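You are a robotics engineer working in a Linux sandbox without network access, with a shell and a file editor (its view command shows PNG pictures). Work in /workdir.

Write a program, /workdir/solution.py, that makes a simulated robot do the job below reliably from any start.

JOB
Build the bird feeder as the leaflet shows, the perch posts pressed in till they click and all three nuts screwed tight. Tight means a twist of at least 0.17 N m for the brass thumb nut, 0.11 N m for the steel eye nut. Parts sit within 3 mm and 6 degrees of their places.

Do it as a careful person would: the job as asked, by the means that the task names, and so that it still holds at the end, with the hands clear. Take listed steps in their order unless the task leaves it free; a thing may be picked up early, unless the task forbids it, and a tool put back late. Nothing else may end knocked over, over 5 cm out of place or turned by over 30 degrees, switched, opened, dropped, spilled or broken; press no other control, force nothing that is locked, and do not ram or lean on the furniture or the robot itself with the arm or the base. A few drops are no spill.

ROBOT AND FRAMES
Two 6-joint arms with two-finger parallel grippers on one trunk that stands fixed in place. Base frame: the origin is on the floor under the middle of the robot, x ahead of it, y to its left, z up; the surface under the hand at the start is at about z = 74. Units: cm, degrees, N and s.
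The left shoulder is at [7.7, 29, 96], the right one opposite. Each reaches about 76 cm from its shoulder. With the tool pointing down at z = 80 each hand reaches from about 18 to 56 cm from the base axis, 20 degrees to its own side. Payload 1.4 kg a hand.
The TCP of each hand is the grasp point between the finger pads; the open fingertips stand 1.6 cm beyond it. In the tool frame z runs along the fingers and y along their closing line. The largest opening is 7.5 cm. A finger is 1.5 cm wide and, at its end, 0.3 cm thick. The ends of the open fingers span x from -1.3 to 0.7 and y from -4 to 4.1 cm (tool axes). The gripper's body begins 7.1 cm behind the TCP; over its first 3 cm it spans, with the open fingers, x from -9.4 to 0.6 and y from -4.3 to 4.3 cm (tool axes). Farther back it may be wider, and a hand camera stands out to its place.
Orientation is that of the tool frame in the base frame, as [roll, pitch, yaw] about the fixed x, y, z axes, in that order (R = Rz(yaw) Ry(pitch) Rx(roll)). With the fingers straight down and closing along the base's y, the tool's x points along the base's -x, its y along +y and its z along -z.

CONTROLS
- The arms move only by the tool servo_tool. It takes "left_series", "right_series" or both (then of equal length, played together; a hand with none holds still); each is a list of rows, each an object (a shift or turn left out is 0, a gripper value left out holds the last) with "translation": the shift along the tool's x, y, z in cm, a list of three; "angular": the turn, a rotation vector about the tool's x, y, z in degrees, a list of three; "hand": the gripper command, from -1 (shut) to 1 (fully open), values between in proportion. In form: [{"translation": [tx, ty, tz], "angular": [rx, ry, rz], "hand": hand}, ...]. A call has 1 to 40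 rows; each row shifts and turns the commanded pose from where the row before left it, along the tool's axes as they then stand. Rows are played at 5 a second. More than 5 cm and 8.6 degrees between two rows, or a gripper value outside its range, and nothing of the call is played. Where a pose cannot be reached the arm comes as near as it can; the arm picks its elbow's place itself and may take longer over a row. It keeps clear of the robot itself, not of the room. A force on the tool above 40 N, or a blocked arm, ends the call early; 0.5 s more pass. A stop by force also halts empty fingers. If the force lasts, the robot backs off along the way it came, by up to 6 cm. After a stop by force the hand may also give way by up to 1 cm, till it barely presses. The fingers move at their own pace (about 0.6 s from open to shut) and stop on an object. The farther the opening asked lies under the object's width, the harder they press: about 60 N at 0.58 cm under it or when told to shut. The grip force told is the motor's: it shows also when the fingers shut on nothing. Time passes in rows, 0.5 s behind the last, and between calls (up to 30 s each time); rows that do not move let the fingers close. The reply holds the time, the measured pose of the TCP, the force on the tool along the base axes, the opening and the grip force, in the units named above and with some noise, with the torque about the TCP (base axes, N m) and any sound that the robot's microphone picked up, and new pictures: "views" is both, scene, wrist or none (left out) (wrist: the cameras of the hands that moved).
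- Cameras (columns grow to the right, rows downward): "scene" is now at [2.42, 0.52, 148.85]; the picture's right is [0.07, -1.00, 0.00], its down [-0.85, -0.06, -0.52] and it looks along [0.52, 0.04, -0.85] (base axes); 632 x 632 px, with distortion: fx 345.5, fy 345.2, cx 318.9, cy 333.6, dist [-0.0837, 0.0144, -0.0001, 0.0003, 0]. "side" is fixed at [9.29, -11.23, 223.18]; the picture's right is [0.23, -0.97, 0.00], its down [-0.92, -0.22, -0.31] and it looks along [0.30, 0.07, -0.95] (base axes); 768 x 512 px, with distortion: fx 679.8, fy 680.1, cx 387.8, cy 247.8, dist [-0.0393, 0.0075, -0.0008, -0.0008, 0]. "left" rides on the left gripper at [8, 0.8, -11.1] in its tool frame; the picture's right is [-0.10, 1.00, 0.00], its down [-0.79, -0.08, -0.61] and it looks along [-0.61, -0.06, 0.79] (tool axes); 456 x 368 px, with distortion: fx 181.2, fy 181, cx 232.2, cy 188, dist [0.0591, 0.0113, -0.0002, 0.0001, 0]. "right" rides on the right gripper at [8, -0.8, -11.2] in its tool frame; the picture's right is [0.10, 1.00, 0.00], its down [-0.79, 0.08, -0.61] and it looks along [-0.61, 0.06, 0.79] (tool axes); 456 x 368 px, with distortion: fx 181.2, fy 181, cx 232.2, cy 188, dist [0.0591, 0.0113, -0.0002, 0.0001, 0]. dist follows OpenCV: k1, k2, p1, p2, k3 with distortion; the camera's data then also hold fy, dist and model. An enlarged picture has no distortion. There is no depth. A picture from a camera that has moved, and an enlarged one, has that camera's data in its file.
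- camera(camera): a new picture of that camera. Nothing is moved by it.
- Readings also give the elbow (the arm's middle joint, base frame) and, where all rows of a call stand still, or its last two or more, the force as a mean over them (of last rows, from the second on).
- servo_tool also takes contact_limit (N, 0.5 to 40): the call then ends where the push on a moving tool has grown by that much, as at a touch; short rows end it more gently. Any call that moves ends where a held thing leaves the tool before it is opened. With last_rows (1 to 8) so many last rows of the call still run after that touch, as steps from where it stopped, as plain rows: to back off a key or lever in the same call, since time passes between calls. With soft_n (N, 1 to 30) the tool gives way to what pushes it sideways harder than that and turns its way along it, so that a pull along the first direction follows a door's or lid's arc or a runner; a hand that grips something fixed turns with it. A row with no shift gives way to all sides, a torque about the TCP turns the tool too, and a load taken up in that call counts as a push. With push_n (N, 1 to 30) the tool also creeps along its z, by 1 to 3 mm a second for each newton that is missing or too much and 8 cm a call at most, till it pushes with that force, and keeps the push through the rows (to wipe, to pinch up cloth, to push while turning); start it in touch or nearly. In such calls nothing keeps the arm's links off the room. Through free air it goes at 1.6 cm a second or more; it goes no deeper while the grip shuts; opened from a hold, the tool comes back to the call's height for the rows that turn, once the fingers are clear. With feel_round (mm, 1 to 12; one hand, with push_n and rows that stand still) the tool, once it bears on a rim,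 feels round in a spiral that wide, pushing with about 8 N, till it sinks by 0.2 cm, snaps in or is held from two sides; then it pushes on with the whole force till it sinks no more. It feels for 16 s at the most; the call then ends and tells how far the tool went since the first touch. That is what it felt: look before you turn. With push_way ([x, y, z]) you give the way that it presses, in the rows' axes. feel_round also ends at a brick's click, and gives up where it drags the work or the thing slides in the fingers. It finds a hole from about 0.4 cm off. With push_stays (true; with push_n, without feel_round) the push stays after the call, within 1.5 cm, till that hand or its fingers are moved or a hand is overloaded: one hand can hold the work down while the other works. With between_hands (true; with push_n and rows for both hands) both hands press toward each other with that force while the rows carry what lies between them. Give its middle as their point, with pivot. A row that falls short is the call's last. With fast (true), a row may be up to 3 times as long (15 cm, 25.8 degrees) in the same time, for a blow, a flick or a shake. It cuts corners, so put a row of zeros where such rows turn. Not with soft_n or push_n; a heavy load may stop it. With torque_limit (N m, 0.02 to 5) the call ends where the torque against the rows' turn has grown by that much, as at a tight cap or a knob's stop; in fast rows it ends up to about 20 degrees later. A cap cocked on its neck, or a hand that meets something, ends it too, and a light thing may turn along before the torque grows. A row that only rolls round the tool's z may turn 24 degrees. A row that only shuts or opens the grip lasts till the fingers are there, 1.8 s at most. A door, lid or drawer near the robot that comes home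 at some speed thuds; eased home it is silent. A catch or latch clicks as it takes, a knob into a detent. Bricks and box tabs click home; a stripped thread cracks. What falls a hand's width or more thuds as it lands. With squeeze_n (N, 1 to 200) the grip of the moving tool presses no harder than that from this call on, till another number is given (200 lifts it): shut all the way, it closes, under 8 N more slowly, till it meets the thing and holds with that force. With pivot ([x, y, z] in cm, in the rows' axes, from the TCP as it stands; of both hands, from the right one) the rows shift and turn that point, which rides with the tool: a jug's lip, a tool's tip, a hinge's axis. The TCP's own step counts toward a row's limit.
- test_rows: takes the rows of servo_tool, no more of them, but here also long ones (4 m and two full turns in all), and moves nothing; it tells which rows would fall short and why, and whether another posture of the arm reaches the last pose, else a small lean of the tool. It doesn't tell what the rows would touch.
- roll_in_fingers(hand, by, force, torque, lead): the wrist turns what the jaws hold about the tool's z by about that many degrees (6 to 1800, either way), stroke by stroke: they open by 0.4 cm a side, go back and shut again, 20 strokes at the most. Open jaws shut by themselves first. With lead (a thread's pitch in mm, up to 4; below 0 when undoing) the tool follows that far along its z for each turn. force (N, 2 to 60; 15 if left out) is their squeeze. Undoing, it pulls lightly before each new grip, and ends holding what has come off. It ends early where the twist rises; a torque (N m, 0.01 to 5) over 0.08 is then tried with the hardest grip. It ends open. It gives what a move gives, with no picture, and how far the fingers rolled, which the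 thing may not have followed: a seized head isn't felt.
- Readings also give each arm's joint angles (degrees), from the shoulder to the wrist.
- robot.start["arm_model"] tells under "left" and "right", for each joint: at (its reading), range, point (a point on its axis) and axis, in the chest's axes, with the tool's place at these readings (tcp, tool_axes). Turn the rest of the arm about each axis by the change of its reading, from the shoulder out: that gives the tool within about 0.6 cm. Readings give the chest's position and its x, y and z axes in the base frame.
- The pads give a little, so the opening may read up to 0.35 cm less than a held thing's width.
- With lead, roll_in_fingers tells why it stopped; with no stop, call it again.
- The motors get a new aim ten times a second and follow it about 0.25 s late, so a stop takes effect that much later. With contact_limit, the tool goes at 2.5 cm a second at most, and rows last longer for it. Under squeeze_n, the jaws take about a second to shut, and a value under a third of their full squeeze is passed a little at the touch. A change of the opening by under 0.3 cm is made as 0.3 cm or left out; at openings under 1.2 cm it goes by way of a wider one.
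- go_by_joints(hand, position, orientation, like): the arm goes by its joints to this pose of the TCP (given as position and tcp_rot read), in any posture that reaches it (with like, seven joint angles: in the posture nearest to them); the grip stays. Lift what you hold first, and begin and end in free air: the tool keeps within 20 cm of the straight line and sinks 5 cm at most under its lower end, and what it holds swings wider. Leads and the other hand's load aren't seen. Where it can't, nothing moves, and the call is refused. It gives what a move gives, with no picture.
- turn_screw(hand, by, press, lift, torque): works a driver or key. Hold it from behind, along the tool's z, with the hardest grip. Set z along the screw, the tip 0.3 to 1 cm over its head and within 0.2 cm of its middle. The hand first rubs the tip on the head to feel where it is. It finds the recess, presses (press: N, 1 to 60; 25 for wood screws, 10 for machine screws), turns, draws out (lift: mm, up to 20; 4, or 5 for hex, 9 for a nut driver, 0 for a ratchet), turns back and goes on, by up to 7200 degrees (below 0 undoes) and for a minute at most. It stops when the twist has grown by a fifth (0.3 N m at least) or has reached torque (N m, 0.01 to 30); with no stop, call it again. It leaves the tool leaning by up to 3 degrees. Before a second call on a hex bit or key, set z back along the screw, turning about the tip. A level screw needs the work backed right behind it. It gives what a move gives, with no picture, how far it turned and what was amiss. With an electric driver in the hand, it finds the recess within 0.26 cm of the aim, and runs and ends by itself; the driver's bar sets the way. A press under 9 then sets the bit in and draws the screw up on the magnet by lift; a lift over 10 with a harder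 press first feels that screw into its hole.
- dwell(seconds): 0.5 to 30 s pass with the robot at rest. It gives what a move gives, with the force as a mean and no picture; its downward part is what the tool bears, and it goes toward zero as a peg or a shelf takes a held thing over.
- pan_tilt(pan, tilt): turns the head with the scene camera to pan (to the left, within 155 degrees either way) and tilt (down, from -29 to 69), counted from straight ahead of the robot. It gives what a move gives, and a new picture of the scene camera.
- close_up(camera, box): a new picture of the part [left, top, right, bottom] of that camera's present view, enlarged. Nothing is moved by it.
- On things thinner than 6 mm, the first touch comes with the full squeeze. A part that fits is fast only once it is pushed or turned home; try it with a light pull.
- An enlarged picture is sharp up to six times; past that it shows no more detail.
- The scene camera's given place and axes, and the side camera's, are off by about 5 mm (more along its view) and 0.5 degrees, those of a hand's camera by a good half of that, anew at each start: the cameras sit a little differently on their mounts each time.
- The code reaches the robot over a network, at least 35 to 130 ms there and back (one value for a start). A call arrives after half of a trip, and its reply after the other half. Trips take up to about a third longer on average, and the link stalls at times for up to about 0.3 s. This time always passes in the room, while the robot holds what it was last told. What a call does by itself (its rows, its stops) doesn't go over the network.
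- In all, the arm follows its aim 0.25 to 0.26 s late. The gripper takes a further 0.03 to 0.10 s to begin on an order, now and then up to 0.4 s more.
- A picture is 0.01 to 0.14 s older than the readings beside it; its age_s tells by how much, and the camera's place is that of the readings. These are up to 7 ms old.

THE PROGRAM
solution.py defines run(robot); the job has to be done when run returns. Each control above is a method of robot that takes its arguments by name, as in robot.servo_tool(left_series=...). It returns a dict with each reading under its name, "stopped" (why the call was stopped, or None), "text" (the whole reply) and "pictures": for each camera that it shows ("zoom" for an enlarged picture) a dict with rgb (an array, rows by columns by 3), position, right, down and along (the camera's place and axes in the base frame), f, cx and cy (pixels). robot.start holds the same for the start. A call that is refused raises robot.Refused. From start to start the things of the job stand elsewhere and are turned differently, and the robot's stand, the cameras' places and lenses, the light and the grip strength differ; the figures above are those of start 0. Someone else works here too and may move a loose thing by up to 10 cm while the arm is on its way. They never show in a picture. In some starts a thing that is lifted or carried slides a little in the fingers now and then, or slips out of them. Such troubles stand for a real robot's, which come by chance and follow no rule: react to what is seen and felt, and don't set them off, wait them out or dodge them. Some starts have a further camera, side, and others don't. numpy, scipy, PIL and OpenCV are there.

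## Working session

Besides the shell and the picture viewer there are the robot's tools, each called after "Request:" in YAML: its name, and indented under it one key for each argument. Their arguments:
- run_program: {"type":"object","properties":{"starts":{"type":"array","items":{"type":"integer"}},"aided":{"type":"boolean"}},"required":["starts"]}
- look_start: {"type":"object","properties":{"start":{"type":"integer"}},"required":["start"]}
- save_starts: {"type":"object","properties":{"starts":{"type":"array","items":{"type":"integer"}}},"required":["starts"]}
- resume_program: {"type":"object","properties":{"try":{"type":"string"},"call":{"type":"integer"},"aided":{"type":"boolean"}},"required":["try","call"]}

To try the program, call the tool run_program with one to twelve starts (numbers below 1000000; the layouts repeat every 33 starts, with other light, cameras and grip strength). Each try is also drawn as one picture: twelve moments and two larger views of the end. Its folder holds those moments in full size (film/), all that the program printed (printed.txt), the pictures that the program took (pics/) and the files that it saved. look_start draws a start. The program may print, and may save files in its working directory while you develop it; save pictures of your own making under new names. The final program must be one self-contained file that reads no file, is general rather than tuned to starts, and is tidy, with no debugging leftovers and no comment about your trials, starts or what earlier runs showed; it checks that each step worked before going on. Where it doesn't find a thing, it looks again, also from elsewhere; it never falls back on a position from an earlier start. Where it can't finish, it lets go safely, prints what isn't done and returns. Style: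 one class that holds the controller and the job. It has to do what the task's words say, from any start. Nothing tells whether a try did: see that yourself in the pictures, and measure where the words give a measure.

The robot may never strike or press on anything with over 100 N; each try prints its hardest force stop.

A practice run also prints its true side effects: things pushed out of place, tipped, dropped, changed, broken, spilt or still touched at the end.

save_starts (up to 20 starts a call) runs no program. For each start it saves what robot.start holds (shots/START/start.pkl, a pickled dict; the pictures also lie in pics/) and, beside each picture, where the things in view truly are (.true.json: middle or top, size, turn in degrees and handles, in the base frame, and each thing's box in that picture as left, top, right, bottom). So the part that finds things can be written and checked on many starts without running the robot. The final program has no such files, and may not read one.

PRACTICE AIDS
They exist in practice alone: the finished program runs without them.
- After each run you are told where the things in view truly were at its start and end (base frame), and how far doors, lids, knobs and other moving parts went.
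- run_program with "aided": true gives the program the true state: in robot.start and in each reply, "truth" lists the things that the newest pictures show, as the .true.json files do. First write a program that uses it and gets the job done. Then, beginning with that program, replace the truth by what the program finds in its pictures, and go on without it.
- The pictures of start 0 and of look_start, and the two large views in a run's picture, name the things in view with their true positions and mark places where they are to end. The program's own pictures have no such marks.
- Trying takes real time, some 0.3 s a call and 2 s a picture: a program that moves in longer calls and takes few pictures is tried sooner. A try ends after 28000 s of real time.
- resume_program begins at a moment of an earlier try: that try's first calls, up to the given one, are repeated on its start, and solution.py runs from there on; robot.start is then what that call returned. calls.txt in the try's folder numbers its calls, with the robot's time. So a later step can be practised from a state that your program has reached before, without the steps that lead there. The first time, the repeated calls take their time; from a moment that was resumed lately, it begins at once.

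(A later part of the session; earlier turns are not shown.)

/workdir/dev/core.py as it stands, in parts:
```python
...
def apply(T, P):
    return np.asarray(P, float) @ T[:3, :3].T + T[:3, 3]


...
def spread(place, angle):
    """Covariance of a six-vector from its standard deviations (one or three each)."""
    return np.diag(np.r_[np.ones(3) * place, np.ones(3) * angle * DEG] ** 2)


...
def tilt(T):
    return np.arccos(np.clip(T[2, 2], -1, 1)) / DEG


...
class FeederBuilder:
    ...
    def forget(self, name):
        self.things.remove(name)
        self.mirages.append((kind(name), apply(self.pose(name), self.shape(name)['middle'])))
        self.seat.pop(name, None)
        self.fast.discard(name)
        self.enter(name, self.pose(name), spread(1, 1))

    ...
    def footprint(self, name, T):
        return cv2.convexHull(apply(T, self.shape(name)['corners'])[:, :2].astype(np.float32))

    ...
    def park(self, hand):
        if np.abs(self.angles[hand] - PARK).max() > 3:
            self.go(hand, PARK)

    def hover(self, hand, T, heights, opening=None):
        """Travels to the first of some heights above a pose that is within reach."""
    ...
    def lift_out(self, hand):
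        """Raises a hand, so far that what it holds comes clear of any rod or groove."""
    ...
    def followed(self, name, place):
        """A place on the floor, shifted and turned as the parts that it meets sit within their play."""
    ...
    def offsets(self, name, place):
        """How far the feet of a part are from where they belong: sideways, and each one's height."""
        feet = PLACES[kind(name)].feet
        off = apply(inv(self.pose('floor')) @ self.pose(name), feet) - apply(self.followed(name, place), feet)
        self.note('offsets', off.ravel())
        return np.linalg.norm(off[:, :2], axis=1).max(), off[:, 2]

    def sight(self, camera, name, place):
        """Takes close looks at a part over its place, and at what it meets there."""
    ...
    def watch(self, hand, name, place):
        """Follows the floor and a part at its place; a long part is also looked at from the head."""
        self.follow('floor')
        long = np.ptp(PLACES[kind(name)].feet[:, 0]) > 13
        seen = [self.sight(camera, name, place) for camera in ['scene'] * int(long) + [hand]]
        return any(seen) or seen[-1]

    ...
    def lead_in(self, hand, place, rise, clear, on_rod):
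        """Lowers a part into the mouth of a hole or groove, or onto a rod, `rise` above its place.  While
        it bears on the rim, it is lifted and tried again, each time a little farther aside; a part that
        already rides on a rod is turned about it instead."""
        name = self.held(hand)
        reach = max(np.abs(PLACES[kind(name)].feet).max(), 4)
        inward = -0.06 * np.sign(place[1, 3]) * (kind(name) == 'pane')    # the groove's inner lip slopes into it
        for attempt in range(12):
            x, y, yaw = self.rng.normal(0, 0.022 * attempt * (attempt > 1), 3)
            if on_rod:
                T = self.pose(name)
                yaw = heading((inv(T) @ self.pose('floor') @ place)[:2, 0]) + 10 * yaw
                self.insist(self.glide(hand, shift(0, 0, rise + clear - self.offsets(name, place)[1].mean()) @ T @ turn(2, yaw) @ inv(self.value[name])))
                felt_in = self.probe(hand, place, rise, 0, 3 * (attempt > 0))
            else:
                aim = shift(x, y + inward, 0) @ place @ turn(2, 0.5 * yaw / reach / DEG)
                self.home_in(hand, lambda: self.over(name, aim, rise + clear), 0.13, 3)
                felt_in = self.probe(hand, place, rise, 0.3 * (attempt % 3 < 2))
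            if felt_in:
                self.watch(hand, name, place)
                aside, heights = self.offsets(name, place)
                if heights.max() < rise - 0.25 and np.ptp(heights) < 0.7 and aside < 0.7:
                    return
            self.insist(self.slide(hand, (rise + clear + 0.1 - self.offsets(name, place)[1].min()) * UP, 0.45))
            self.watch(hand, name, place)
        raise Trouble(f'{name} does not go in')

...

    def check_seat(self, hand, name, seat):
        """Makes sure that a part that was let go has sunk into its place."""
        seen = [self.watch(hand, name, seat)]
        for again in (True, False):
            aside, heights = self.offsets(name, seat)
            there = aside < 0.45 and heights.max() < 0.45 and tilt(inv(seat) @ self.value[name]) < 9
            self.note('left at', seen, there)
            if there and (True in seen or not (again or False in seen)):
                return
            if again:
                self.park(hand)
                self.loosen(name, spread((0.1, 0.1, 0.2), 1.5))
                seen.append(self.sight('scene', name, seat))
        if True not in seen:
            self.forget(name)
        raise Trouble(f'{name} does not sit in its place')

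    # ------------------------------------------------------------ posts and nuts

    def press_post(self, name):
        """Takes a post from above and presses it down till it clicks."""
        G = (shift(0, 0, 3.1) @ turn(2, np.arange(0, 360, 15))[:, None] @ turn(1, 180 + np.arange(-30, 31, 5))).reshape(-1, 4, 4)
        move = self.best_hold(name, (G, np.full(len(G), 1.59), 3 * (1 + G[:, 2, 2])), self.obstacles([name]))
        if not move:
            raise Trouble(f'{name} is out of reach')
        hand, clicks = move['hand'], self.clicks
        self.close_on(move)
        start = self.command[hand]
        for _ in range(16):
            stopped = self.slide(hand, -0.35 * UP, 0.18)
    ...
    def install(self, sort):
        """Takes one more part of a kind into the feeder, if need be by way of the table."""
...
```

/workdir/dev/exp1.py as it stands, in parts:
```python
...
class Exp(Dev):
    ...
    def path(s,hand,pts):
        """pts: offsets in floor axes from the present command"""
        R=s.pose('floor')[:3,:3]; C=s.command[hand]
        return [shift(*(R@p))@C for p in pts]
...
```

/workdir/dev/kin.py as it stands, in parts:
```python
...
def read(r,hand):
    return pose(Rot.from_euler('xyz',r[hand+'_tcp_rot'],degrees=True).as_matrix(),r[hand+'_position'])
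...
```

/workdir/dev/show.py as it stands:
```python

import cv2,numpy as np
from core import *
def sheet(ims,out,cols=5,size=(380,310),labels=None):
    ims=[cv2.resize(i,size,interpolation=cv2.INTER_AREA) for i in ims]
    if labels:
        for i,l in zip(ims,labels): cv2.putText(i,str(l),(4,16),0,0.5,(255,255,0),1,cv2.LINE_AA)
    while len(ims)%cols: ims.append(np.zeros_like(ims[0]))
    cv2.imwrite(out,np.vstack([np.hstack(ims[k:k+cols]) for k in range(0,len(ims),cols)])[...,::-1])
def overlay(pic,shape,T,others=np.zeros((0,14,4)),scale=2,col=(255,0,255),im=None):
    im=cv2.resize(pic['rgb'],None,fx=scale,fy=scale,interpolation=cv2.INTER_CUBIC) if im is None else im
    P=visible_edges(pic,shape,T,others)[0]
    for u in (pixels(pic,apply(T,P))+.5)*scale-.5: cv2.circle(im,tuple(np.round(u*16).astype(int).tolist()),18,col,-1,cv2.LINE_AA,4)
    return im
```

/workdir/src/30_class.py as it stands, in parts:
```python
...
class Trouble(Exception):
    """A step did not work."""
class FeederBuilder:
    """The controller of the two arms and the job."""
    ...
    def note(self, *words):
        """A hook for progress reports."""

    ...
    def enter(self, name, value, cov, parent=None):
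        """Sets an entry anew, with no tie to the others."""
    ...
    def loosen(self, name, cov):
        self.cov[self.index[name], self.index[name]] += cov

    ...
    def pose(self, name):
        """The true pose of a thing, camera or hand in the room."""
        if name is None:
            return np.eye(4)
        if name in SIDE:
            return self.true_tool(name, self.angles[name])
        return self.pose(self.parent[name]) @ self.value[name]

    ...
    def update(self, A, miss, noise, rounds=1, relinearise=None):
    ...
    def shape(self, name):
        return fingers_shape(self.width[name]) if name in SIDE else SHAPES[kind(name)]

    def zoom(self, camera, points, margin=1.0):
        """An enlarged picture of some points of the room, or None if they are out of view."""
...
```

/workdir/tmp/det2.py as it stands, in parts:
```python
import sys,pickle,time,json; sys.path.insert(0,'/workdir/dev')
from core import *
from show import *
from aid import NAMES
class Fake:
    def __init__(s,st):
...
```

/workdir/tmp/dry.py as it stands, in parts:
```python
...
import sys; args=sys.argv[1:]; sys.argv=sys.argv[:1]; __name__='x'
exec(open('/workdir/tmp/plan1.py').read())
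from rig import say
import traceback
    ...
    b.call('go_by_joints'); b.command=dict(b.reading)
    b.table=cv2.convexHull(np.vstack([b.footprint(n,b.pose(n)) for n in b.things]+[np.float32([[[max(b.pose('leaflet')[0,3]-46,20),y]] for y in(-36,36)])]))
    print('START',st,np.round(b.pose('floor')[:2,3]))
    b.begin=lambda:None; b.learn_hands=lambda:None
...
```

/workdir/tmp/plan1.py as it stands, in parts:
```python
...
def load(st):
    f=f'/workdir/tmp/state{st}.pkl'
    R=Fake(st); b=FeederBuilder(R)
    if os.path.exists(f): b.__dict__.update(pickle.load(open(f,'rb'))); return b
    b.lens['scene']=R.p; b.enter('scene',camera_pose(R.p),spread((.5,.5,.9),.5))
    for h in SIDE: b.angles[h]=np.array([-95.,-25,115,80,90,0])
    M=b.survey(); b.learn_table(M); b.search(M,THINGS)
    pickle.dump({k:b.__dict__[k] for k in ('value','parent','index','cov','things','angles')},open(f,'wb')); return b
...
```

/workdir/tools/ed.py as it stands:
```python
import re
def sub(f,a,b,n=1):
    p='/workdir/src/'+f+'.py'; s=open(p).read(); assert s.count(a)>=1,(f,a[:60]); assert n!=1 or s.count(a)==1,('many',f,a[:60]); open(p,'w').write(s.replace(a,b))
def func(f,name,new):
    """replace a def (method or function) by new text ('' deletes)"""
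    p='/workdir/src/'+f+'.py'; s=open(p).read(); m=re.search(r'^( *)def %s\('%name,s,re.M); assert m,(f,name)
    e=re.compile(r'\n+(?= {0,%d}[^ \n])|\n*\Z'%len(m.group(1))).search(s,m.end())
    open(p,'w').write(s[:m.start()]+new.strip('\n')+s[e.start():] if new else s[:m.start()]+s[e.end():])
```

```bash
cd /workdir && python3 - <<'E'
s=open('tmp/dry.py').read()
s=s.replace("exec(open('/workdir/tmp/plan1.py').read())\nfrom rig import say","sys.path.insert(0,'/workdir/dev')\nfrom rig import *\nimport glob\ndef load(st):\n    b=FeederBuilder.__new__(FeederBuilder); b.__dict__.update(pickle.load(open(glob.glob('/workdir/runs/03[12]_start%d/snap*.pkl'%st)[0],'rb'))); return b")
s=s.replace("    b.table=cv2.convexHull(np.vstack([b.footprint(n,b.pose(n)) for n in b.things]+[np.float32([[[max(b.pose('leaflet')[0,3]-46,20),y]] for y in(-36,36)])]))\n","")
open('tmp/dry2.py','w').write(s)
E
(OMP_NUM_THREADS=1 OPENBLAS_NUM_THREADS=1 python3 tmp/dry2.py v 0 1 2 3 4 5 6 7 8 9 > tmp/dryA.txt 2>&1 &) ; (OMP_NUM_THREADS=1 OPENBLAS_NUM_THREADS=1 python3 tmp/dry2.py v 10 11 12 13 14 15 16 17 18 19 > tmp/dryB.txt 2>&1 &); cat tools/seg.sh; grep -n "SETBACK" runs/029_start11/out.txt | cut -c1-200; W=170 tools/seg.sh 029_start11 690 746 f | tail -70
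```

```text
#!/bin/bash
# seg.sh RUN FROMCALL TOCALL [f] : compact log; f = with fits
awk -v a=$2 -v b=$3 -v f=$4 '{ if ($1 ~ /^#[0-9]+$/) n=substr($1,2)+0; else if ($1=="SNAP") n=$2+0; if (n<a || n>b) next;
 if ($1 ~ /^\[/) { if (f!="") { nm=$3; k=4; if ($4 !~ /^s[0-9]/) {nm=nm $4; k=5}; printf "%s%s:%s/%s/%s/%s ", $1, substr($2,1,1), nm, substr($k,2), substr($(k+3),6), substr($NF,4) } }
 else if ($1=="off") printf " %s", substr($0,7); else printf "\n%s ", $0 }' runs/$1/out.txt | sed 's/  */ /g' | cut -c1-${W:-200}
echo
169:#169 182s SETBACK post 3 is not where it was [('install', 2574), ('carry_out', 2069), ('pick', 2000), ('close_on', 1975), ('make_sure', 1958)]
893:#745 835s SETBACK pane 1 does not sit in its place [('install', 2574), ('carry_out', 2073), ('fit_in', 2224), ('check_seat', 2244)]
1017:#802 884s SETBACK pane 1 does not sit in its place [('install', 2574), ('carry_out', 2073), ('fit_in', 2224), ('check_seat', 2244)]
1768:#1289 1438s SETBACK stopped in row 2 (right hand): the force on the tool passed its limit at 40 N (the readings are from after the stop); the commanded pose is now the measured one [('install', 2
1794:#1301 1445s SETBACK eye sits badly in the fingers [('install', 2562)]
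1823:#1314 1456s SETBACK stopped in row 2 (right hand): the force on the tool passed its limit at 40 N (the readings are from after the stop); the commanded pose is now the measured one [('recover', 2
1849:#1326 1462s SETBACK eye sits badly in the fingers [('install', 2562)]
1878:#1339 1474s SETBACK stopped in row 2 (right hand): the force on the tool passed its limit at 40 N (the readings are from after the stop); the commanded pose is now the measured one [('recover', 2
1913:    elif w[0]=='setback': print('#%d %.0fs SETBACK'%(s.robot.n,s.robot.t),w[1],[(f.name,f.lineno) for f in traceback.extract_tb(w[1].__traceback__)[1:]] if isinstance(w[1],Trouble) else traceback

#690 784s lowered None [-1.1, 0.5, -0.6] off [-0.05 0.05 1.06 -0.07 0.05 1.17] off [-0.09 0.15 0.9 -0.05 0.15 1.07] off [-0.04 0.15 0.09 -0.01 0.15 0.26]
#692 786s probed 0.55 [-1.2, -0.4, 0.5] [-0.06, 0.02, 0.0] [496]s:floor/0.83/0.01/0 [497]r:floor/0.82/0.07/1 [498]r:rod2/0.51/0.08/1 [499]r:end2/0.55/0.01/0 off [-0.04 0.
#698 789s left at [True] True 
SNAP 698 ('install', ('end',)) t=789 wall 1196 cpu 92 {'servo_tool': 761, 'pan_tilt': 2, 'close_up': 338} 
#698 789s MOVE pane 1 right fit cost 2.2 w0.3 tilt 15 slant 6 to [37.11 0.35 78.1 ] grasp at [-0.15 0. 6.97] [504]r:ALL/0.59/0.05/0 [505]r:pane1/0.76/0.04/0 [506]r:pane1/
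#708 799s before closing [ 0.07 -0.13 0.06 0. 0. -0. ] [-1.4, 0.1, 0.1] 
#709 800s closed 0.23 0.3 [508]r:pane1/0.74/0.23/1 
#711 802s in hand [-0.05 0.02 -0.08 -0.11 0.31 0.12] [509]s:floor/0.85/0.01/0 [510]s:floor/0.84/0.01/0 [511]r:ALL/0.62/0.12/1 [512]r:floor/0.82/0.04/0 [513]r:end1/0.70/0.
#724 817s probed 0.75 [0.2, -0.4, 0.6] [-0.03, 0.03, 0.0] [532]s:floor/0.83/0.01/0 [533]s:floor/0.76/0.01/0 [534]s:end1/0.76/0.07/3 [535]s:end2/0.64/0.04/2 [536]s:pane1/0
#730 820s lowered None [1.2, 1.2, -0.7] off [-0.02 0.06 5.59 -0.02 0.03 5.56][549]s:floor/0.83/0.02/0 [550]s:floor/0.77/0.02/0 [551]s:pane1/0.86/0.08/5 off [ 0. 0.01 5.56
#733 823s lowered None [-0.8, -1.5, -0.5] off [ 0.03 -0.04 1.52 0.03 -0.08 1.46][552]s:floor/0.81/0.01/0 [553]s:floor/0.74/0.02/0 [554]s:pane1/0.89/0.03/2 off [ 0.02 -0.0
#736 824s lowered None [-0.3, 0.4, 0.2] off [ 0.05 -0.07 0.26 0.05 -0.12 0.22][555]s:floor/0.85/0.01/0 [556]s:floor/0.78/0.01/0 [557]s:end1/0.74/0.04/1 [558]s:end2/0.60/0
#743 827s left at [True] False [572]s:floor/0.78/0.01/0 [573]s:end1/0.71/0.04/1 [574]s:end2/0.58/0.03/2 [575]s:pane1/0.79/0.23/1 off [0.09 0.23 0.62 0.09 0.25 0.66]
#745 835s left at [True, True] False 
#745 835s SETBACK pane 1 does not sit in its place [('install', 2574), ('carry_out', 2073), ('fit_in', 2224), ('check_seat', 2244)] 
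SNAP 745 setback t=835 wall 1275 cpu 97 {'servo_tool': 807, 'pan_tilt': 2, 'close_up': 367} [576]s:floor/0.86/0.01/0 [577]s:roof/0.73/0.05/0 [578]s:end1/0.63/0.02/1 [579]
missing [] 
```

```bash
cd /workdir && sed -n 868,893p runs/029_start11/out.txt | cut -c1-150; grep -A1 -E "^(73[0-9]|74[0-5]) " runs/029_start11/moves.txt | grep -v "^--" | cut -c1-200; sed -n 990,1017p runs/029_start11/out.txt | cut -c1-150
```

```text
   [555] scene floor s0.85 n216 part0.35 moved0.01 odd0
   [556] scene floor s0.78 n136 part0.22 moved0.01 odd0
   [557] scene end 1 s0.74 n102 part0.31 moved0.04 odd1
   [558] scene end 2 s0.60 n189 part0.78 moved0.05 odd4
   [559] scene pane 1 s0.79 n92 part0.48 moved0.12 odd2
   [560] right floor s0.69 n44 part0.08 moved0.25 odd6
   [561] right end 1 s0.73 n169 part0.58 moved0.08 odd1
   [562] right end 2 s0.61 n131 part0.68 moved0.05 odd1
   [563] right pane 1 s0.59 n50 part0.38 moved0.58 odd6
   [564] right floor s0.00 n0 part0.00 moved0.00 odd0
   [565] right end 1 s0.00 n0 part0.00 moved0.00 odd0
   [566] right end 2 s0.53 n33 part0.17 moved0.04 odd2
   [567] right pane 1 s0.00 n0 part0.00 moved0.00 odd0
   [568] right floor s0.00 n6 part0.00 moved0.07 odd0
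   [569] right end 1 s0.53 n29 part0.10 moved0.03 odd1
   [570] right end 2 s0.00 n0 part0.00 moved0.00 odd0
   [571] right pane 1 s0.79 n47 part0.36 moved0.54 odd10
      off [0.09 0.1  0.81 0.09 0.13 0.89]
#743 827s left at [True] False
   [572] scene floor s0.78 n139 part0.23 moved0.01 odd0
   [573] scene end 1 s0.71 n231 part0.70 moved0.04 odd1
   [574] scene end 2 s0.58 n185 part0.76 moved0.03 odd2
   [575] scene pane 1 s0.79 n131 part0.69 moved0.23 odd1
      off [0.09 0.23 0.62 0.09 0.25 0.66]
#745 835s left at [True, True] False
#745 835s SETBACK pane 1 does not sit in its place [('install', 2574), ('carry_out', 2073), ('fit_in', 2224), ('check_seat', 2244)]
730 820.0 (2.4) servo_tool {'contact_limit': 7} rows[4] r p[37.82, -0.13, 90.43] F[1.2, 1.2, -0.7] M[0.04, 0.02, -0.01] w0.21 f50.9
733 822.8 (3.6) servo_tool {'contact_limit': 7} rows[9] r p[37.88, -0.06, 86.38] F[-0.8, -1.5, -0.5] M[0.01, 0.04, 0.01] w0.21 f51.4
736 824.5 (2.0) servo_tool {'contact_limit': 7} rows[3] r p[37.88, -0.03, 85.15] F[-0.3, 0.4, 0.2] M[-0.01, 0.01, -0.02] w0.21 f51.1
737 825.5 (1.4) servo_tool {} rows[1] r p[37.94, 0.03, 85.02] F[-0.7, -1.4, -0.3] M[-0.01, 0.02, -0.02] w1.22 f0.1
738 827.1 (1.5) servo_tool {} rows[5] r p[37.93, -0.01, 88.85] F[-0.7, -1.7, -1.4] M[0.04, -0.02, -0.01] w1.22 f0.0
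744 834.7 (4.8) servo_tool {} rows[29] r p[-5.51, -49.88, 89.06] F[0.3, 0.0, -0.2] M[-0.01, 0.01, -0.05] w1.22 f0.1
755 846.3 (6.7) servo_tool {} rows[36] l p[36.84, 0.59, 91.57] F[0.2, -1.5, 0.5] M[-0.01, 0.01, 0.02] w2.59 f0.1
   [653] scene pane 1 s0.95 n52 part0.27 moved0.04 odd4
      off [ 0.01 -0.16  0.15  0.01 -0.16  0.1 ]
   [654] scene floor s0.88 n209 part0.34 moved0.01 odd0
   [655] scene floor s0.83 n122 part0.20 moved0.01 odd0
   [656] scene end 1 s0.73 n225 part0.68 moved0.04 odd1
   [657] scene end 2 s0.71 n83 part0.34 moved0.03 odd2
   [658] scene pane 1 s0.65 n81 part0.43 moved0.31 odd7
   [659] left floor s0.00 n3 part0.00 moved0.09 odd0
   [660] left end 1 s0.58 n109 part0.59 moved0.06 odd4
   [661] left end 2 s0.75 n195 part0.67 moved0.05 odd2
   [662] left pane 1 s0.55 n53 part0.46 moved0.42 odd6
   [663] left floor s0.00 n4 part0.00 moved0.00 odd0
   [664] left end 1 s0.00 n0 part0.00 moved0.00 odd0
   [665] left end 2 s0.61 n38 part0.13 moved0.03 odd1
   [666] left pane 1 s0.74 n36 part0.34 moved0.45 odd4
   [667] left floor s0.00 n2 part0.00 moved0.00 odd0
   [668] left end 1 s0.70 n29 part0.16 moved0.04 odd2
   [669] left end 2 s0.00 n0 part0.00 moved0.00 odd0
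   [670] left pane 1 s0.00 n0 part0.00 moved0.00 odd0
      off [0.04 0.19 0.54 0.04 0.04 0.17]
#800 877s left at [True] False
   [671] scene floor s0.80 n126 part0.20 moved0.01 odd0
   [672] scene end 1 s0.69 n249 part0.75 moved0.02 odd1
   [673] scene end 2 s0.60 n190 part0.78 moved0.02 odd1
   [674] scene pane 1 s0.64 n126 part0.66 moved0.08 odd0
      off [0.04 0.21 0.55 0.04 0.05 0.23]
#802 884s left at [True, True] False
#802 884s SETBACK pane 1 does not sit in its place [('install', 2574), ('carry_out', 2073), ('fit_in', 2224), ('check_seat', 2244)]
```

```bash
cd /workdir && cat tools/pics.py; python3 tools/pics.py 029_start11 555 556 560 568 572 671 655 659
```

```text
#!/usr/bin/env python3
"""pics.py [RUN] k1 k2 ... | a-b  -> tmp/a.jpg of the fit overlays"""
import sys,glob,os,cv2; sys.path.insert(0,'/workdir/dev')
from show import sheet
a=sys.argv[1:]; d=sorted(glob.glob('/workdir/runs/*_start*'))[-1]
if '_' in a[0]: d='/workdir/runs/'+a.pop(0)
fs=sorted(glob.glob(d+'/f0*.jpg')+glob.glob(d+'/f1*.jpg')+glob.glob(d+'/f2*.jpg')); out=[]
for x in a:
    lo,hi=(map(int,x.split('-')) if '-' in x else (int(x),int(x)))
    out+=[f for f in fs if lo<=int(f[-8:-4])<=hi] or [f for f in fs if int(f[-8:-4])<=lo][-1:]
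n=len(out); cols=1 if n==1 else 2 if n<=4 else 3 if n<=9 else 4 if n<=16 else 5
w={1:800,2:600,3:450,4:360,5:300}[cols]
if os.path.exists('/workdir/tmp/a.jpg'): os.remove('/workdir/tmp/a.jpg')
sheet([cv2.imread(f)[...,::-1] for f in out],'/workdir/tmp/a.jpg',cols,(w,int(w*.8)),[f[-8:-4] for f in out])
```

View /workdir/tmp/a.jpg

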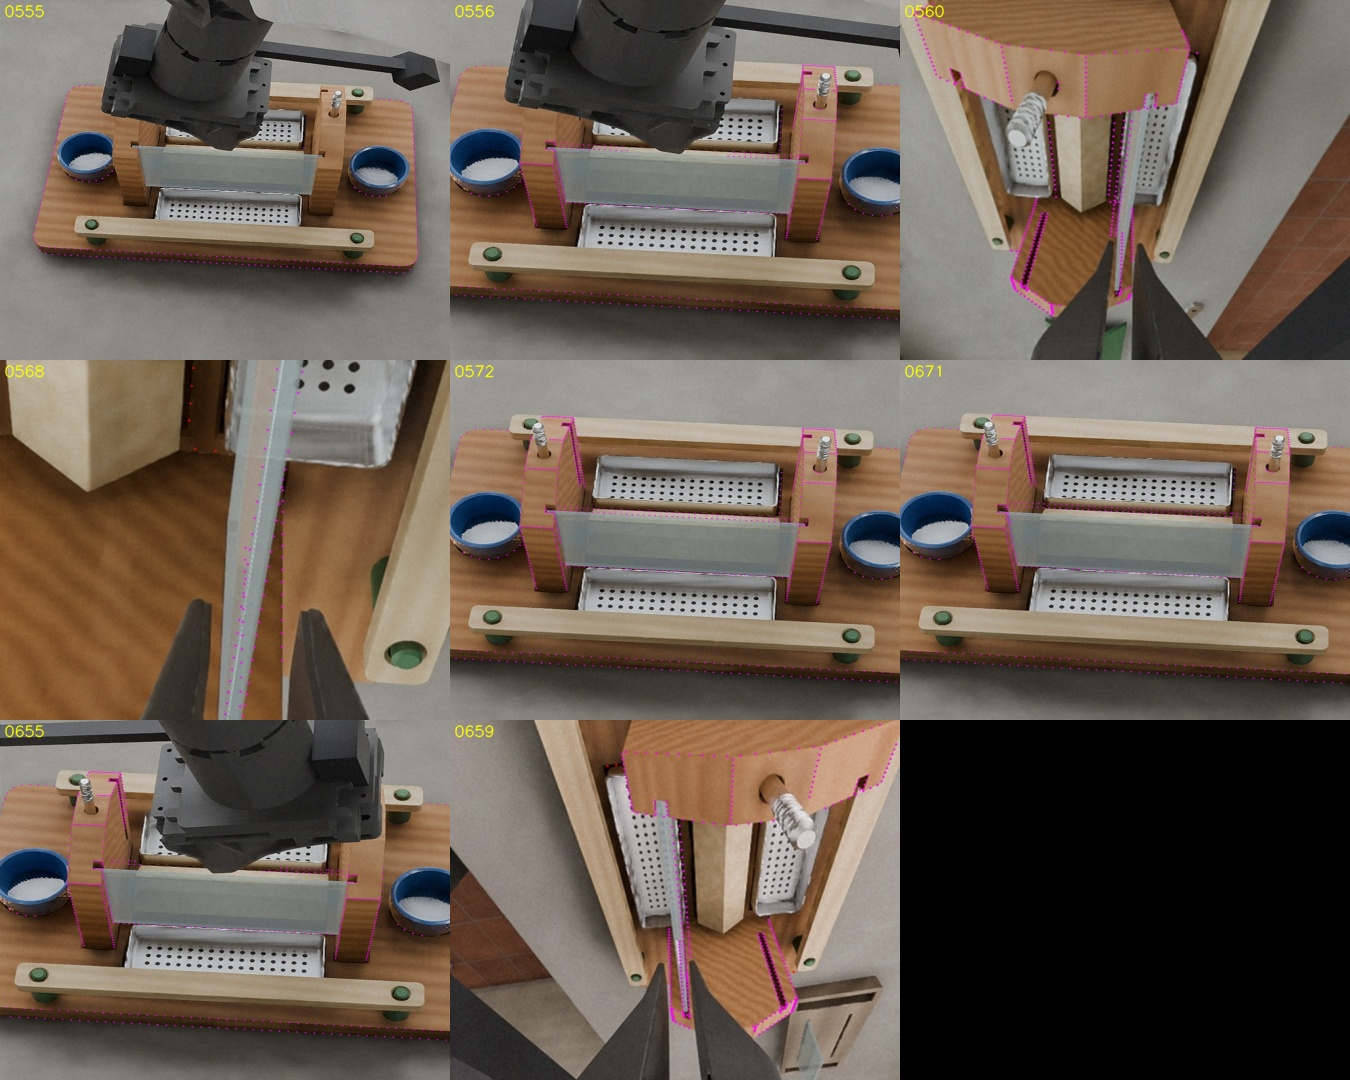

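```bash
cd /workdir && python3 - <<'E'
import sys; sys.path.insert(0,'tools')
from ed import *
func('55_fit_in','check_seat','''
    def check_seat(self, hand, name, seat):
        """Makes sure that a part that was let go has sunk into its place."""
        def there():
            aside, heights = self.offsets(name, seat)
            return aside < 0.45 and heights.max() < 0.45 and tilt(inv(seat) @ self.value[name]) < 9

        seen = [self.watch(hand, name, seat)]
        self.note('left at', seen, there())
        if seen[0] and there():
            return
        self.park(hand)
        self.loosen(name, spread((0.1, 0.1, 0.2), 1.5))
        seen.append(self.sight('scene', name, seat))
        self.note('left at', seen, there())
        if there() and (True in seen or False not in seen):
            return
        picture, left = self.zoom('scene', apply(self.pose(name), self.shape(name)['corners']), 2.5), self.value[name]
        as_left = self.fit(picture, name)['score']
        self.enter(name, self.followed(name, seat), spread(0.05, 0.3), 'floor')
        as_seated = self.fit(picture, name)
        self.note('as seated', as_left, as_seated['score'], as_seated['moved'])
        if as_seated['score'] > max(as_left - 0.04, 0.58) and as_seated['moved'] < 0.25:
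            return
        self.enter(name, left, spread(0.15, 1.5), 'floor')
        if True not in seen:
            self.forget(name)
        raise Trouble(f'{name} does not sit in its place')
''')
sub('55_fit_in',"for attempt in range(12):\n            x, y, yaw = self.rng.normal(0, 0.022 * attempt * (attempt > 1), 3)","for attempt in range(9):\n            x, y, yaw = self.rng.normal(0, 0.028 * attempt * (attempt > 1), 3)")
sub('70_job',"""        if np.abs(self.angles[hand] - PARK).max() > 3:
            self.lift_out(hand)
""","""        if np.abs(self.angles[hand] - PARK).max() > 3:
            with contextlib.suppress(Trouble):
                self.lift_out(hand)
""")
E
sleep 300; cat tmp/dryA.txt tmp/dryB.txt | grep -v "carry" | grep -E "START|SETBACK|table|None|drag|hunt|Stopped|Not done|built|Left|BEYOND|calls|Error" | cut -c1-150
```

```text
START 0 [54. 11.]
     9s sim   49 drag floor [-3.  0.  0.] ('floor', 'left', np.float64(3.758109481427323))
    14s sim  102 drag floor [-10.  -1.   0.] ('pan 1', 'left', np.float64(3.943129035201957))
    18s sim  165 MOVE post 4 left table cost 8.7 w4.0 tilt 50 slant 8
    21s sim  215 MOVE post 2 right table cost 5.0 w1.6 tilt 40 slant 0
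    23s sim  283 None
    25s sim  283 drag rack [-1.5  0.   0. ] ('pane 2', 'right', np.float64(0.28903392807491857))
    27s sim  302 MOVE post 3 right table cost 14.1 w1.6 tilt 30 slant 21
    34s sim  438 MOVE cup 1 right table cost 9.2 w4.8 tilt 5 slant 0
The bird feeder is built.
    46s sim 1094 calls 560 pics 516
START 1 [37.  1.]
     1s sim    0 hunt wedge 1137 212 661 35 1.2s
     5s sim   58 MOVE post 4 right table cost 3.4 w1.6 tilt 15 slant 0
     9s sim  124 MOVE post 3 right table cost 3.4 w1.6 tilt 0 slant 0
    12s sim  198 MOVE post 1 right table cost 3.5 w1.6 tilt 5 slant 0
    16s sim  274 MOVE post 2 right table cost 4.8 w1.6 tilt 15 slant 0
    29s sim  790 SETBACK thumb 2 sits badly in the fingers ['install', 'install', 'deliver']
    30s sim  818 SETBACK thumb 2 sits badly in the fingers ['install', 'install', 'deliver']
    30s sim  846 SETBACK thumb 2 sits badly in the fingers ['install', 'install', 'deliver']
    31s sim  873 SETBACK thumb 2 sits badly in the fingers ['install', 'install', 'deliver']
Stopped: thumb 2 sits badly in the fingers
Not done: 1 x thumb not fitted; 1 x eye not fitted
    31s sim  889 calls 411 pics 406
START 2 [43. 15.]
    10s sim   70 drag floor [-2. -5.  0.] ('floor', 'left', np.float64(3.510756766428322))
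    13s sim   82 MOVE post 2 right table cost 3.0 w1.6 tilt 0 slant 0
    16s sim  147 MOVE post 1 right table cost 3.0 w1.6 tilt 0 slant 0
    21s sim  217 MOVE post 3 left table cost 6.8 w4.0 tilt 40 slant 0
    24s sim  297 None
    27s sim  326 drag rack [-5.  0.  0.] ('pane 1', 'right', np.float64(0.2595643833560457))
    28s sim  341 MOVE post 4 right table cost 11.9 w4.0 tilt 45 slant 0
    44s sim  500 MOVE cup 2 right table cost 1.5 w4.8 tilt 0 slant 0
    56s sim  767 MOVE thumb 1 right table cost 2.5 w2.5 tilt 0 slant 0
    58s sim  819 SETBACK thumb 1 sits badly in the fingers ['install', 'install', 'deliver']
    59s sim  846 SETBACK thumb 1 sits badly in the fingers ['install', 'install', 'deliver']
    62s sim  967 MOVE thumb 2 left table cost 5.7 w2.5 tilt 35 slant 0
    67s sim 1304 drag rack [ 5.01 -0.    0.  ] ('rack', 'right', np.float64(3.313601334854258))
The bird feeder is built.
    68s sim 1343 calls 700 pics 594
START 3 [38. -2.]
     9s sim   56 hunt pan 2 1184 183 611 31 1.1s
    11s sim   56 MOVE post 3 right table cost 3.1 w1.6 tilt 5 slant 0
    14s sim  107 MOVE post 2 right table cost 3.9 w1.6 tilt 15 slant 0
    17s sim  128 route 2.1s 2.8 True left [-120.   -0.  125.   50.   90.    0.] [ 67.  51.  83.  -0. 103.  13.] None ['close_on', 'close_on', 'hover',
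    19s sim  167 MOVE post 1 right table cost 12.4 w4.0 tilt 40 slant 0
    23s sim  199 MOVE post 1 left table cost 4.7 w1.6 tilt 10 slant 0
    25s sim  262 hunt post 4 1195 185 611 32 1.2s
The bird feeder is built.
    45s sim  981 calls 484 pics 450
START 4 [49.  6.]
     8s sim   53 route 1.8s 2.8 True left [ 26.  66.  39.  70.  83. -59.] [-120.    0.  125.   50.   90.    0.] None ['pick', 'close_on', 'close_on', 
    11s sim   84 drag floor [-8. -1.  0.] ('floor', 'right', np.float64(3.8626326807265503))
    18s sim  222 MOVE post 4 right table cost 15.8 w1.6 tilt 50 slant 33
    27s sim  367 MOVE cup 1 right table cost 0.3 w4.8 tilt 0 slant 0
    36s sim  727 MOVE thumb 2 right table cost 4.9 w2.5 tilt 45 slant 0
The bird feeder is built.
    42s sim 1043 calls 516 pics 483
START 5 [47.  6.]
     9s sim   75 drag floor [-6. -3.  0.] ('pan 1', 'right', np.float64(4.466846270944119))
    12s sim   86 MOVE post 1 right table cost 3.0 w1.6 tilt 0 slant 0
    16s sim  153 MOVE post 3 right table cost 3.4 w1.6 tilt 15 slant 0
    21s sim  226 MOVE post 2 right table cost 5.0 w1.6 tilt 40 slant 0
    24s sim  299 MOVE post 4 right table cost 10.7 w1.6 tilt 10 slant 15
    35s sim  551 None
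    35s sim  551 drag rack [-1.5  0.   0. ] ('pane 2', 'right', np.float64(0.16437987947297372))
    41s sim  805 MOVE thumb 2 left table cost 4.2 w2.5 tilt 40 slant 0
    43s sim  967 None
    44s sim  967 SETBACK eye is out of reach ['install', 'install', 'make_way']
    45s sim  975 None
    45s sim  975 SETBACK eye is out of reach ['install', 'install', 'make_way']
    45s sim  975 None
    46s sim  975 SETBACK eye is out of reach ['install', 'install', 'make_way']
    46s sim  975 None
    47s sim  975 SETBACK eye is out of reach ['install', 'install', 'make_way']
    47s sim  975 None
    48s sim  975 SETBACK eye is out of reach ['install', 'install', 'make_way']
    48s sim  975 None
    49s sim  975 SETBACK eye is out of reach ['install', 'install', 'make_way']
    49s sim  975 None
    50s sim  975 SETBACK eye is out of reach ['install', 'install', 'make_way']
    50s sim  975 None
    51s sim  975 SETBACK eye is out of reach ['install', 'install', 'make_way']
Stopped: eye is out of reach
Not done: 1 x eye not fitted
    51s sim  975 calls 474 pics 465
START 6 [53.  3.]
     2s sim   23 drag floor [0. 4. 0.] ('floor', 'left', np.float64(2.2293749863068113))
    12s sim   56 route 1.7s 2.8 False left [ 25.  57.  59.  54.  83. 112.] [-120.    0.  125.   50.   90.    0.] None ['pick', 'close_on', 'close_on',
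    13s sim   56 route 1.7s 2.2 False left [ 25.  57.  59.  54.  83. 112.] [-120.    0.  125.   50.   90.    0.] None ['pick', 'close_on', 'close_on',
    16s sim   86 MOVE pan 1 left table cost 3.7 w4.0 tilt 0 slant 0
    24s sim  161 drag floor [-12.  -3.   0.] ('floor', 'right', np.float64(4.164691935860286))
    26s sim  220 MOVE post 1 right table cost 3.0 w1.6 tilt 0 slant 0
    31s sim  291 MOVE post 3 right table cost 3.7 w1.6 tilt 0 slant 0
    39s sim  489 MOVE cup 1 right table cost 1.7 w4.8 tilt 45 slant 0
    43s sim  615 None
    46s sim  615 route 2.1s 2.8 False right [ 43.  23.  99.  37. 110.  37.] [ 12.  53.  65.  63.  90. -80.] None ['close_on', 'close_on', 'hover', 'tr
    48s sim  615 route 2.0s 2.2 False right [ 43.  23.  99.  37. 110.  37.] [ 12.  53.  65.  63.  90. -80.] None ['close_on', 'close_on', 'hover', 'tr
    50s sim  649 drag rack [-10.   0.   0.] ('rack', 'right', np.float64(5.258521637773884))
    56s sim  899 MOVE thumb 2 right table cost 3.8 w2.5 tilt 40 slant 0
    61s sim 1066 MOVE eye left table cost 18.2 w3.2 tilt 50 slant 15
    66s sim 1094 MOVE eye left table cost 9.8 w2.0 tilt 11 slant 0
START 10 [42.  1.]
     6s sim   84 MOVE post 3 right table cost 3.9 w4.0 tilt 15 slant 0
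     8s sim   84 route 1.9s 2.8 False right [ 36.  65.  43.  71.  86. -47.] [ 21.  15. 134.  47.  88.  10.] None ['close_on', 'close_on', 'hover', 'tr
     9s sim   84 route 1.6s 2.2 True right [ 36.  65.  43.  71.  86. -47.] [ 21.  15. 134.  47.  88.  10.] None ['close_on', 'close_on', 'hover', 'tra
    13s sim  142 MOVE post 4 right table cost 3.4 w1.6 tilt 15 slant 0
    18s sim  212 MOVE post 1 right table cost 3.0 w1.6 tilt 0 slant 0
    22s sim  280 MOVE post 2 right table cost 9.9 w1.6 tilt 5 slant 0
    25s sim  306 MOVE post 2 right table cost 9.8 w1.6 tilt 0 slant 0
    27s sim  321 MOVE post 2 left table cost 9.8 w1.6 tilt 0 slant 0
    29s sim  344 MOVE post 2 left table cost 9.8 w1.6 tilt 0 slant 0
    31s sim  356 MOVE post 2 left table cost 9.8 w1.6 tilt 0 slant 0
    33s sim  369 MOVE post 2 left table cost 9.8 w1.6 tilt 0 slant 0
    35s sim  381 MOVE post 2 left table cost 9.8 w1.6 tilt 0 slant 0
    35s sim  394 SETBACK post 2 cannot be brought to its place ['install', 'install']
    37s sim  402 MOVE post 2 right table cost 9.8 w1.6 tilt 0 slant 0
    39s sim  420 MOVE post 2 left table cost 9.9 w1.6 tilt 0 slant 0
    42s sim  447 MOVE post 2 left table cost 9.9 w1.6 tilt 5 slant 0
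    43s sim  459 MOVE post 2 right table cost 9.9 w1.6 tilt 0 slant 0
    46s sim  483 MOVE post 2 right table cost 9.9 w1.6 tilt 5 slant 0
    48s sim  496 MOVE post 2 left table cost 9.9 w1.6 tilt 0 slant 0
    50s sim  521 MOVE post 2 left table cost 9.9 w1.6 tilt 5 slant 0
    50s sim  533 SETBACK post 2 cannot be brought to its place ['install', 'install']
    52s sim  541 MOVE post 2 left table cost 9.9 w1.6 tilt 0 slant 0
    55s sim  559 MOVE post 2 left table cost 10.0 w1.6 tilt 5 slant 0
    56s sim  572 MOVE post 2 right table cost 9.9 w1.6 tilt 5 slant 0
    59s sim  596 MOVE post 2 left table cost 9.9 w1.6 tilt 5 slant 0
    62s sim  621 MOVE post 2 left table cost 9.9 w1.6 tilt 0 slant 0
    64s sim  634 MOVE post 2 left table cost 9.9 w1.6 tilt 5 slant 0
    65s sim  647 MOVE post 2 left table cost 10.0 w1.6 tilt 5 slant 0
    66s sim  659 SETBACK post 2 cannot be brought to its place ['install', 'install']
    68s sim  667 MOVE post 2 right table cost 9.9 w1.6 tilt 5 slant 0
    70s sim  686 MOVE post 2 left table cost 10.0 w1.6 tilt 10 slant 0
    72s sim  710 MOVE post 2 left table cost 10.0 w1.6 tilt 10 slant 0
    74s sim  723 MOVE post 2 left table cost 10.0 w1.6 tilt 10 slant 0
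    76s sim  736 MOVE post 2 right table cost 9.9 w1.6 tilt 5 slant 0
    78s sim  761 MOVE post 2 left table cost 9.9 w1.6 tilt 5 slant 0
    81s sim  785 MOVE post 2 right table cost 9.9 w1.6 tilt 0 slant 0
    82s sim  812 SETBACK post 2 cannot be brought to its place ['install', 'install']
    84s sim  820 MOVE post 2 right table cost 9.9 w1.6 tilt 0 slant 0
    86s sim  837 MOVE post 2 right table cost 9.9 w1.6 tilt 5 slant 0
    88s sim  850 MOVE post 2 right table cost 9.9 w1.6 tilt 10 slant 0
    90s sim  863 MOVE post 2 right table cost 9.9 w1.6 tilt 10 slant 0
    92s sim  876 MOVE post 2 left table cost 9.9 w1.6 tilt 10 slant 0
    95s sim  900 MOVE post 2 right table cost 9.9 w1.6 tilt 5 slant 0
    98s sim  926 MOVE post 2 left table cost 10.1 w1.6 tilt 5 slant 0
    99s sim  951 SETBACK post 2 cannot be brought to its place ['install', 'install']
   101s sim  959 MOVE post 2 right table cost 10.0 w1.6 tilt 10 slant 0
   103s sim  977 MOVE post 2 right table cost 9.9 w1.6 tilt 10 slant 0
   105s sim  990 MOVE post 2 right table cost 10.2 w1.6 tilt 5 slant 0
   107s sim 1002 MOVE post 2 right table cost 9.9 w1.6 tilt 5 slant 0
   109s sim 1015 MOVE post 2 right table cost 10.0 w1.6 tilt 5 slant 0
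   111s sim 1028 MOVE post 2 right table cost 10.0 w1.6 tilt 5 slant 0
   113s sim 1040 MOVE post 2 left table cost 9.9 w1.6 tilt 5 slant 0
   114s sim 1065 SETBACK post 2 cannot be brought to its place ['install', 'install']
   116s sim 1074 MOVE post 2 left table cost 10.0 w1.6 tilt 5 slant 0
   118s sim 1092 MOVE post 2 left table cost 9.9 w1.6 tilt 0 slant 0
   120s sim 1105 MOVE post 2 right table cost 10.2 w1.6 tilt 5 slant 0
   122s sim 1129 MOVE post 2 right table cost 9.9 w1.6 tilt 5 slant 0
   124s sim 1142 MOVE post 2 right table cost 10.1 w1.6 tilt 10 slant 0
   126s sim 1155 MOVE post 2 right table cost 9.9 w1.6 tilt 10 slant 0
   128s sim 1168 MOVE post 2 left table cost 9.9 w1.6 tilt 5 slant 0
   129s sim 1192 SETBACK post 2 cannot be brought to its place ['install', 'install']
   131s sim 1201 MOVE post 2 left table cost 10.0 w1.6 tilt 10 slant 0
   133s sim 1218 MOVE post 2 right table cost 9.9 w1.6 tilt 5 slant 0
   136s sim 1243 MOVE post 2 right table cost 10.0 w1.6 tilt 5 slant 0
   138s sim 1256 MOVE post 2 left table cost 10.3 w1.6 tilt 15 slant 0
   140s sim 1284 MOVE post 2 left table cost 10.4 w1.6 tilt 5 slant 0
   142s sim 1300 MOVE post 2 left table cost 10.6 w1.6 tilt 20 slant 0
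   144s sim 1313 MOVE post 2 right table cost 10.1 w1.6 tilt 5 slant 0
   145s sim 1337 SETBACK post 2 cannot be brought to its place ['install', 'install']
Stopped: post 2 cannot be brought to its place
Not done: 1 x post not fitted; 2 x rail not fitted; 2 x cup not fitted; 2 x end not fitted; 2 x pane not fitted; 1 x roof not fitted; 1 x bar not fitt
   145s sim 1345 calls 782 pics 575
START 11 [44. -1.]
     8s sim   53 hunt pan 2 1214 184 610 37 1.2s
     9s sim   53 drag floor [-3.  1.  0.] ('floor', 'right', np.float64(3.936418561236423))
    12s sim   64 MOVE post 3 right table cost 3.0 w1.6 tilt 0 slant 0
    16s sim  129 MOVE post 2 right table cost 3.0 w1.6 tilt 5 slant 0
    21s sim  200 MOVE post 1 right table cost 3.3 w1.6 tilt 0 slant 0
    25s sim  269 MOVE post 4 right table cost 14.0 w1.6 tilt 50 slant 21
    43s sim  771 MOVE thumb 2 right table cost 3.8 w2.5 tilt 30 slant 0
The bird feeder is built.
    49s sim 1120 calls 575 pics 507
START 12 [66. 10.]
     1s sim    0 SETBACK there is no place to put rail 1 ['install', 'install', 'bring_floor_in_reach', 'ease', 'drag', 'set_aside']
     3s sim    0 SETBACK there is no place to put rail 1 ['install', 'install', 'bring_floor_in_reach', 'ease', 'drag', 'set_aside']
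     4s sim    0 SETBACK there is no place to put rail 1 ['install', 'install', 'bring_floor_in_reach', 'ease', 'drag', 'set_aside']
     5s sim    0 SETBACK there is no place to put rail 1 ['install', 'install', 'bring_floor_in_reach', 'ease', 'drag', 'set_aside']
     7s sim    0 SETBACK there is no place to put rail 1 ['install', 'install', 'bring_floor_in_reach', 'ease', 'drag', 'set_aside']
     8s sim    0 SETBACK there is no place to put rail 1 ['install', 'install', 'bring_floor_in_reach', 'ease', 'drag', 'set_aside']
     9s sim    0 SETBACK there is no place to put rail 1 ['install', 'install', 'bring_floor_in_reach', 'ease', 'drag', 'set_aside']
    10s sim    0 SETBACK there is no place to put rail 1 ['install', 'install', 'bring_floor_in_reach', 'ease', 'drag', 'set_aside']
Stopped: there is no place to put rail 1
Not done: 1 x wedge not fitted; 2 x pan not fitted; 4 x post not fitted; 2 x rail not fitted; 2 x cup not fitted; 2 x end not fitted; 2 x pane not fit
    10s sim    0 calls 0 pics 8
START 13 [48. -0.]
     1s sim   23 SETBACK wedge sits badly in the fingers ['install', 'install', 'deliver']
    11s sim   55 route 2.1s 2.8 False right [ 34.  68.  36.  77.  83. -46.] [-120.    0.  125.   50.   90.    0.] None ['pick', 'close_on', 'close_on'
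    13s sim   55 route 2.2s 2.2 False right [ 34.  68.  36.  77.  83. -46.] [-120.    0.  125.   50.   90.    0.] None ['pick', 'close_on', 'close_on'
    15s sim   55 route 1.7s 1.6 True right [ 34.  68.  36.  77.  83. -46.] [-120.    0.  125.   50.   90.    0.] None ['pick', 'close_on', 'close_on',
    18s sim  115 drag floor [-7.  1.  0.] ('floor', 'right', np.float64(3.695255054479364))
    24s sim  224 MOVE post 1 right table cost 3.0 w1.6 tilt 0 slant 0
    27s sim  288 hunt post 4 1208 197 628 37 1.2s
    32s sim  362 MOVE cup 1 right table cost 1.7 w4.8 tilt 45 slant 0
    42s sim  733 MOVE thumb 2 right table cost 3.1 w2.5 tilt 0 slant 0
The bird feeder is built.
    50s sim 1101 calls 564 pics 498
START 14 [49.  2.]
     3s sim   54 MOVE pan 2 right table cost 3.0 w4.0 tilt 0 slant 0
     7s sim  104 drag floor [-9.  1.  0.] ('floor', 'right', np.float64(3.879960872705102))
    12s sim  176 MOVE post 4 right table cost 4.5 w1.6 tilt 15 slant 0
    16s sim  282 None
    17s sim  282 drag rack [ 0. 10.  0.] ('end 1', 'right', np.float64(0.5151881886642782))
    20s sim  303 MOVE post 2 right table cost 10.4 w4.0 tilt 45 slant 0
    34s sim  765 MOVE thumb 2 left table cost 3.6 w2.5 tilt 40 slant 0
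    39s sim 1072 drag rack [  0.03 -10.     0.  ] ('rack', 'right', np.float64(1.8088303197199567))
The bird feeder is built.
    40s sim 1096 calls 553 pics 511
START 15 [50.  4.]
    12s sim   72 drag floor [-9. -1.  0.] ('floor', 'right', np.float64(3.8409264370055163))
    14s sim   90 MOVE post 3 right table cost 3.0 w1.6 tilt 0 slant 0
    17s sim  157 MOVE post 2 right table cost 5.0 w1.6 tilt 15 slant 0
    23s sim  264 MOVE post 4 right table cost 9.2 w1.6 tilt 35 slant 21
    32s sim  405 MOVE cup 1 right table cost 0.3 w4.8 tilt 0 slant 0
    36s sim  533 None
    37s sim  549 drag rack [-5.  3.  0.] ('pane 1', 'right', np.float64(0.44056981568803777))
    44s sim  810 MOVE thumb 2 right table cost 5.1 w2.5 tilt 40 slant 0
    48s sim  832 route 3.0s 2.8 True right [ 66.  59.  66.  19. 102.  17.] [-120.    0.  125.   50.   90.    0.] None ['pick', 'close_on', 'close_on',
    53s sim 1161 drag rack [ 5. -3.  0.] ('rack', 'right', np.float64(3.606464768124484))
The bird feeder is built.
    54s sim 1198 calls 645 pics 563
START 16 [46.  3.]
```

```bash
cd /workdir && sleep 120; cat > tools/dsum.sh <<'E'
#!/bin/bash
# summary of dry logs, one line a start
cat "$@" | grep -v carry | grep -E "START|SETBACK|table|None|drag|hunt|rake|Stopped|Not done|Left|BEYOND|calls|Error" | grep -v route | sed -E 's/^ *[0-9]+s sim +[0-9]+ //; s/MOVE //; s/ table cost / /; s/ tilt /t/; s/ slant /s/; s/\(.*//; s/\[.install.*//; s/ +/ /g; s/(hunt \w+ ?[0-9]?) .*/\1/' | awk '/^START/{printf "\n%s:",$0; last=""; next} {if($0!=last) printf " %s;",$0; last=$0}' | cut -c1-${W:-520}; echo
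E
chmod +x tools/dsum.sh; tools/dsum.sh tmp/dryA.txt tmp/dryB.txt | grep -E "START (6|7|8|9|16|17|18|19) "; ls runs/032_start12/survey*
```

```text
START 6 [53. 3.]: drag floor [0. 4. 0.] ; pan 1 left 3.7 w4.0t0s0; drag floor [-12. -3. 0.] ; post 1 right 3.0 w1.6t0s0; post 3 right 3.7 w1.6t0s0; cup 1 right 1.7 w4.8t45s0; None; drag rack [-10. 0. 0.] ; thumb 2 right 3.8 w2.5t40s0; eye left 18.2 w3.2t50s15; eye left 9.8 w2.0t11s0; eye left 9.6 w2.0t1s0; SETBACK eye cannot be brought to its place ; eye left 9.8 w2.0t14s0; eye left 9.7 w2.0t9s0; eye left 9.7 w2.0t4s0; eye left 9.8 w2.0t9s0; eye left 9.6 w2.0t1s0; eye left 9.7 w2.0t4s0; SETBACK eye cannot be brough
START 16 [46. 3.]: drag floor [-5. -1. 0.] ; post 2 right 3.0 w1.6t0s0; post 1 right 4.5 w1.6t5s0; post 4 right 4.5 w1.6t5s0; hunt cup 2; SETBACK end 1 sits badly in the fingers ; end 1 right 2.2 w1.8t0s0; thumb 1 right 9.6 w2.5t0s0; thumb 1 left 9.6 w2.5t0s0; SETBACK thumb 1 cannot be brought to its place ; thumb 1 left 9.7 w2.5t0s0; thumb 1 left 9.8 w2.5t0s0; thumb 1 left 9.6 w2.5t0s0; thumb 1 left 9.7 w2.5t0s0; thumb 1 left 9.9 w2.5t0s0; thumb 1 left 9.8 w2.5t0s0; SETBACK thumb 1 cannot be brought to its place ;
runs/032_start12/survey32.jpg
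```

```bash
cd /workdir && python3 -c "
import cv2,glob
f=glob.glob('runs/032_start12/survey*')[0]; im=cv2.imread(f); print(im.shape); cv2.imwrite('tmp/a.jpg',cv2.resize(im,None,fx=1100/im.shape[1],fy=1100/im.shape[1],interpolation=cv2.INTER_AREA))"
```

```text
(630, 1145, 3)
```

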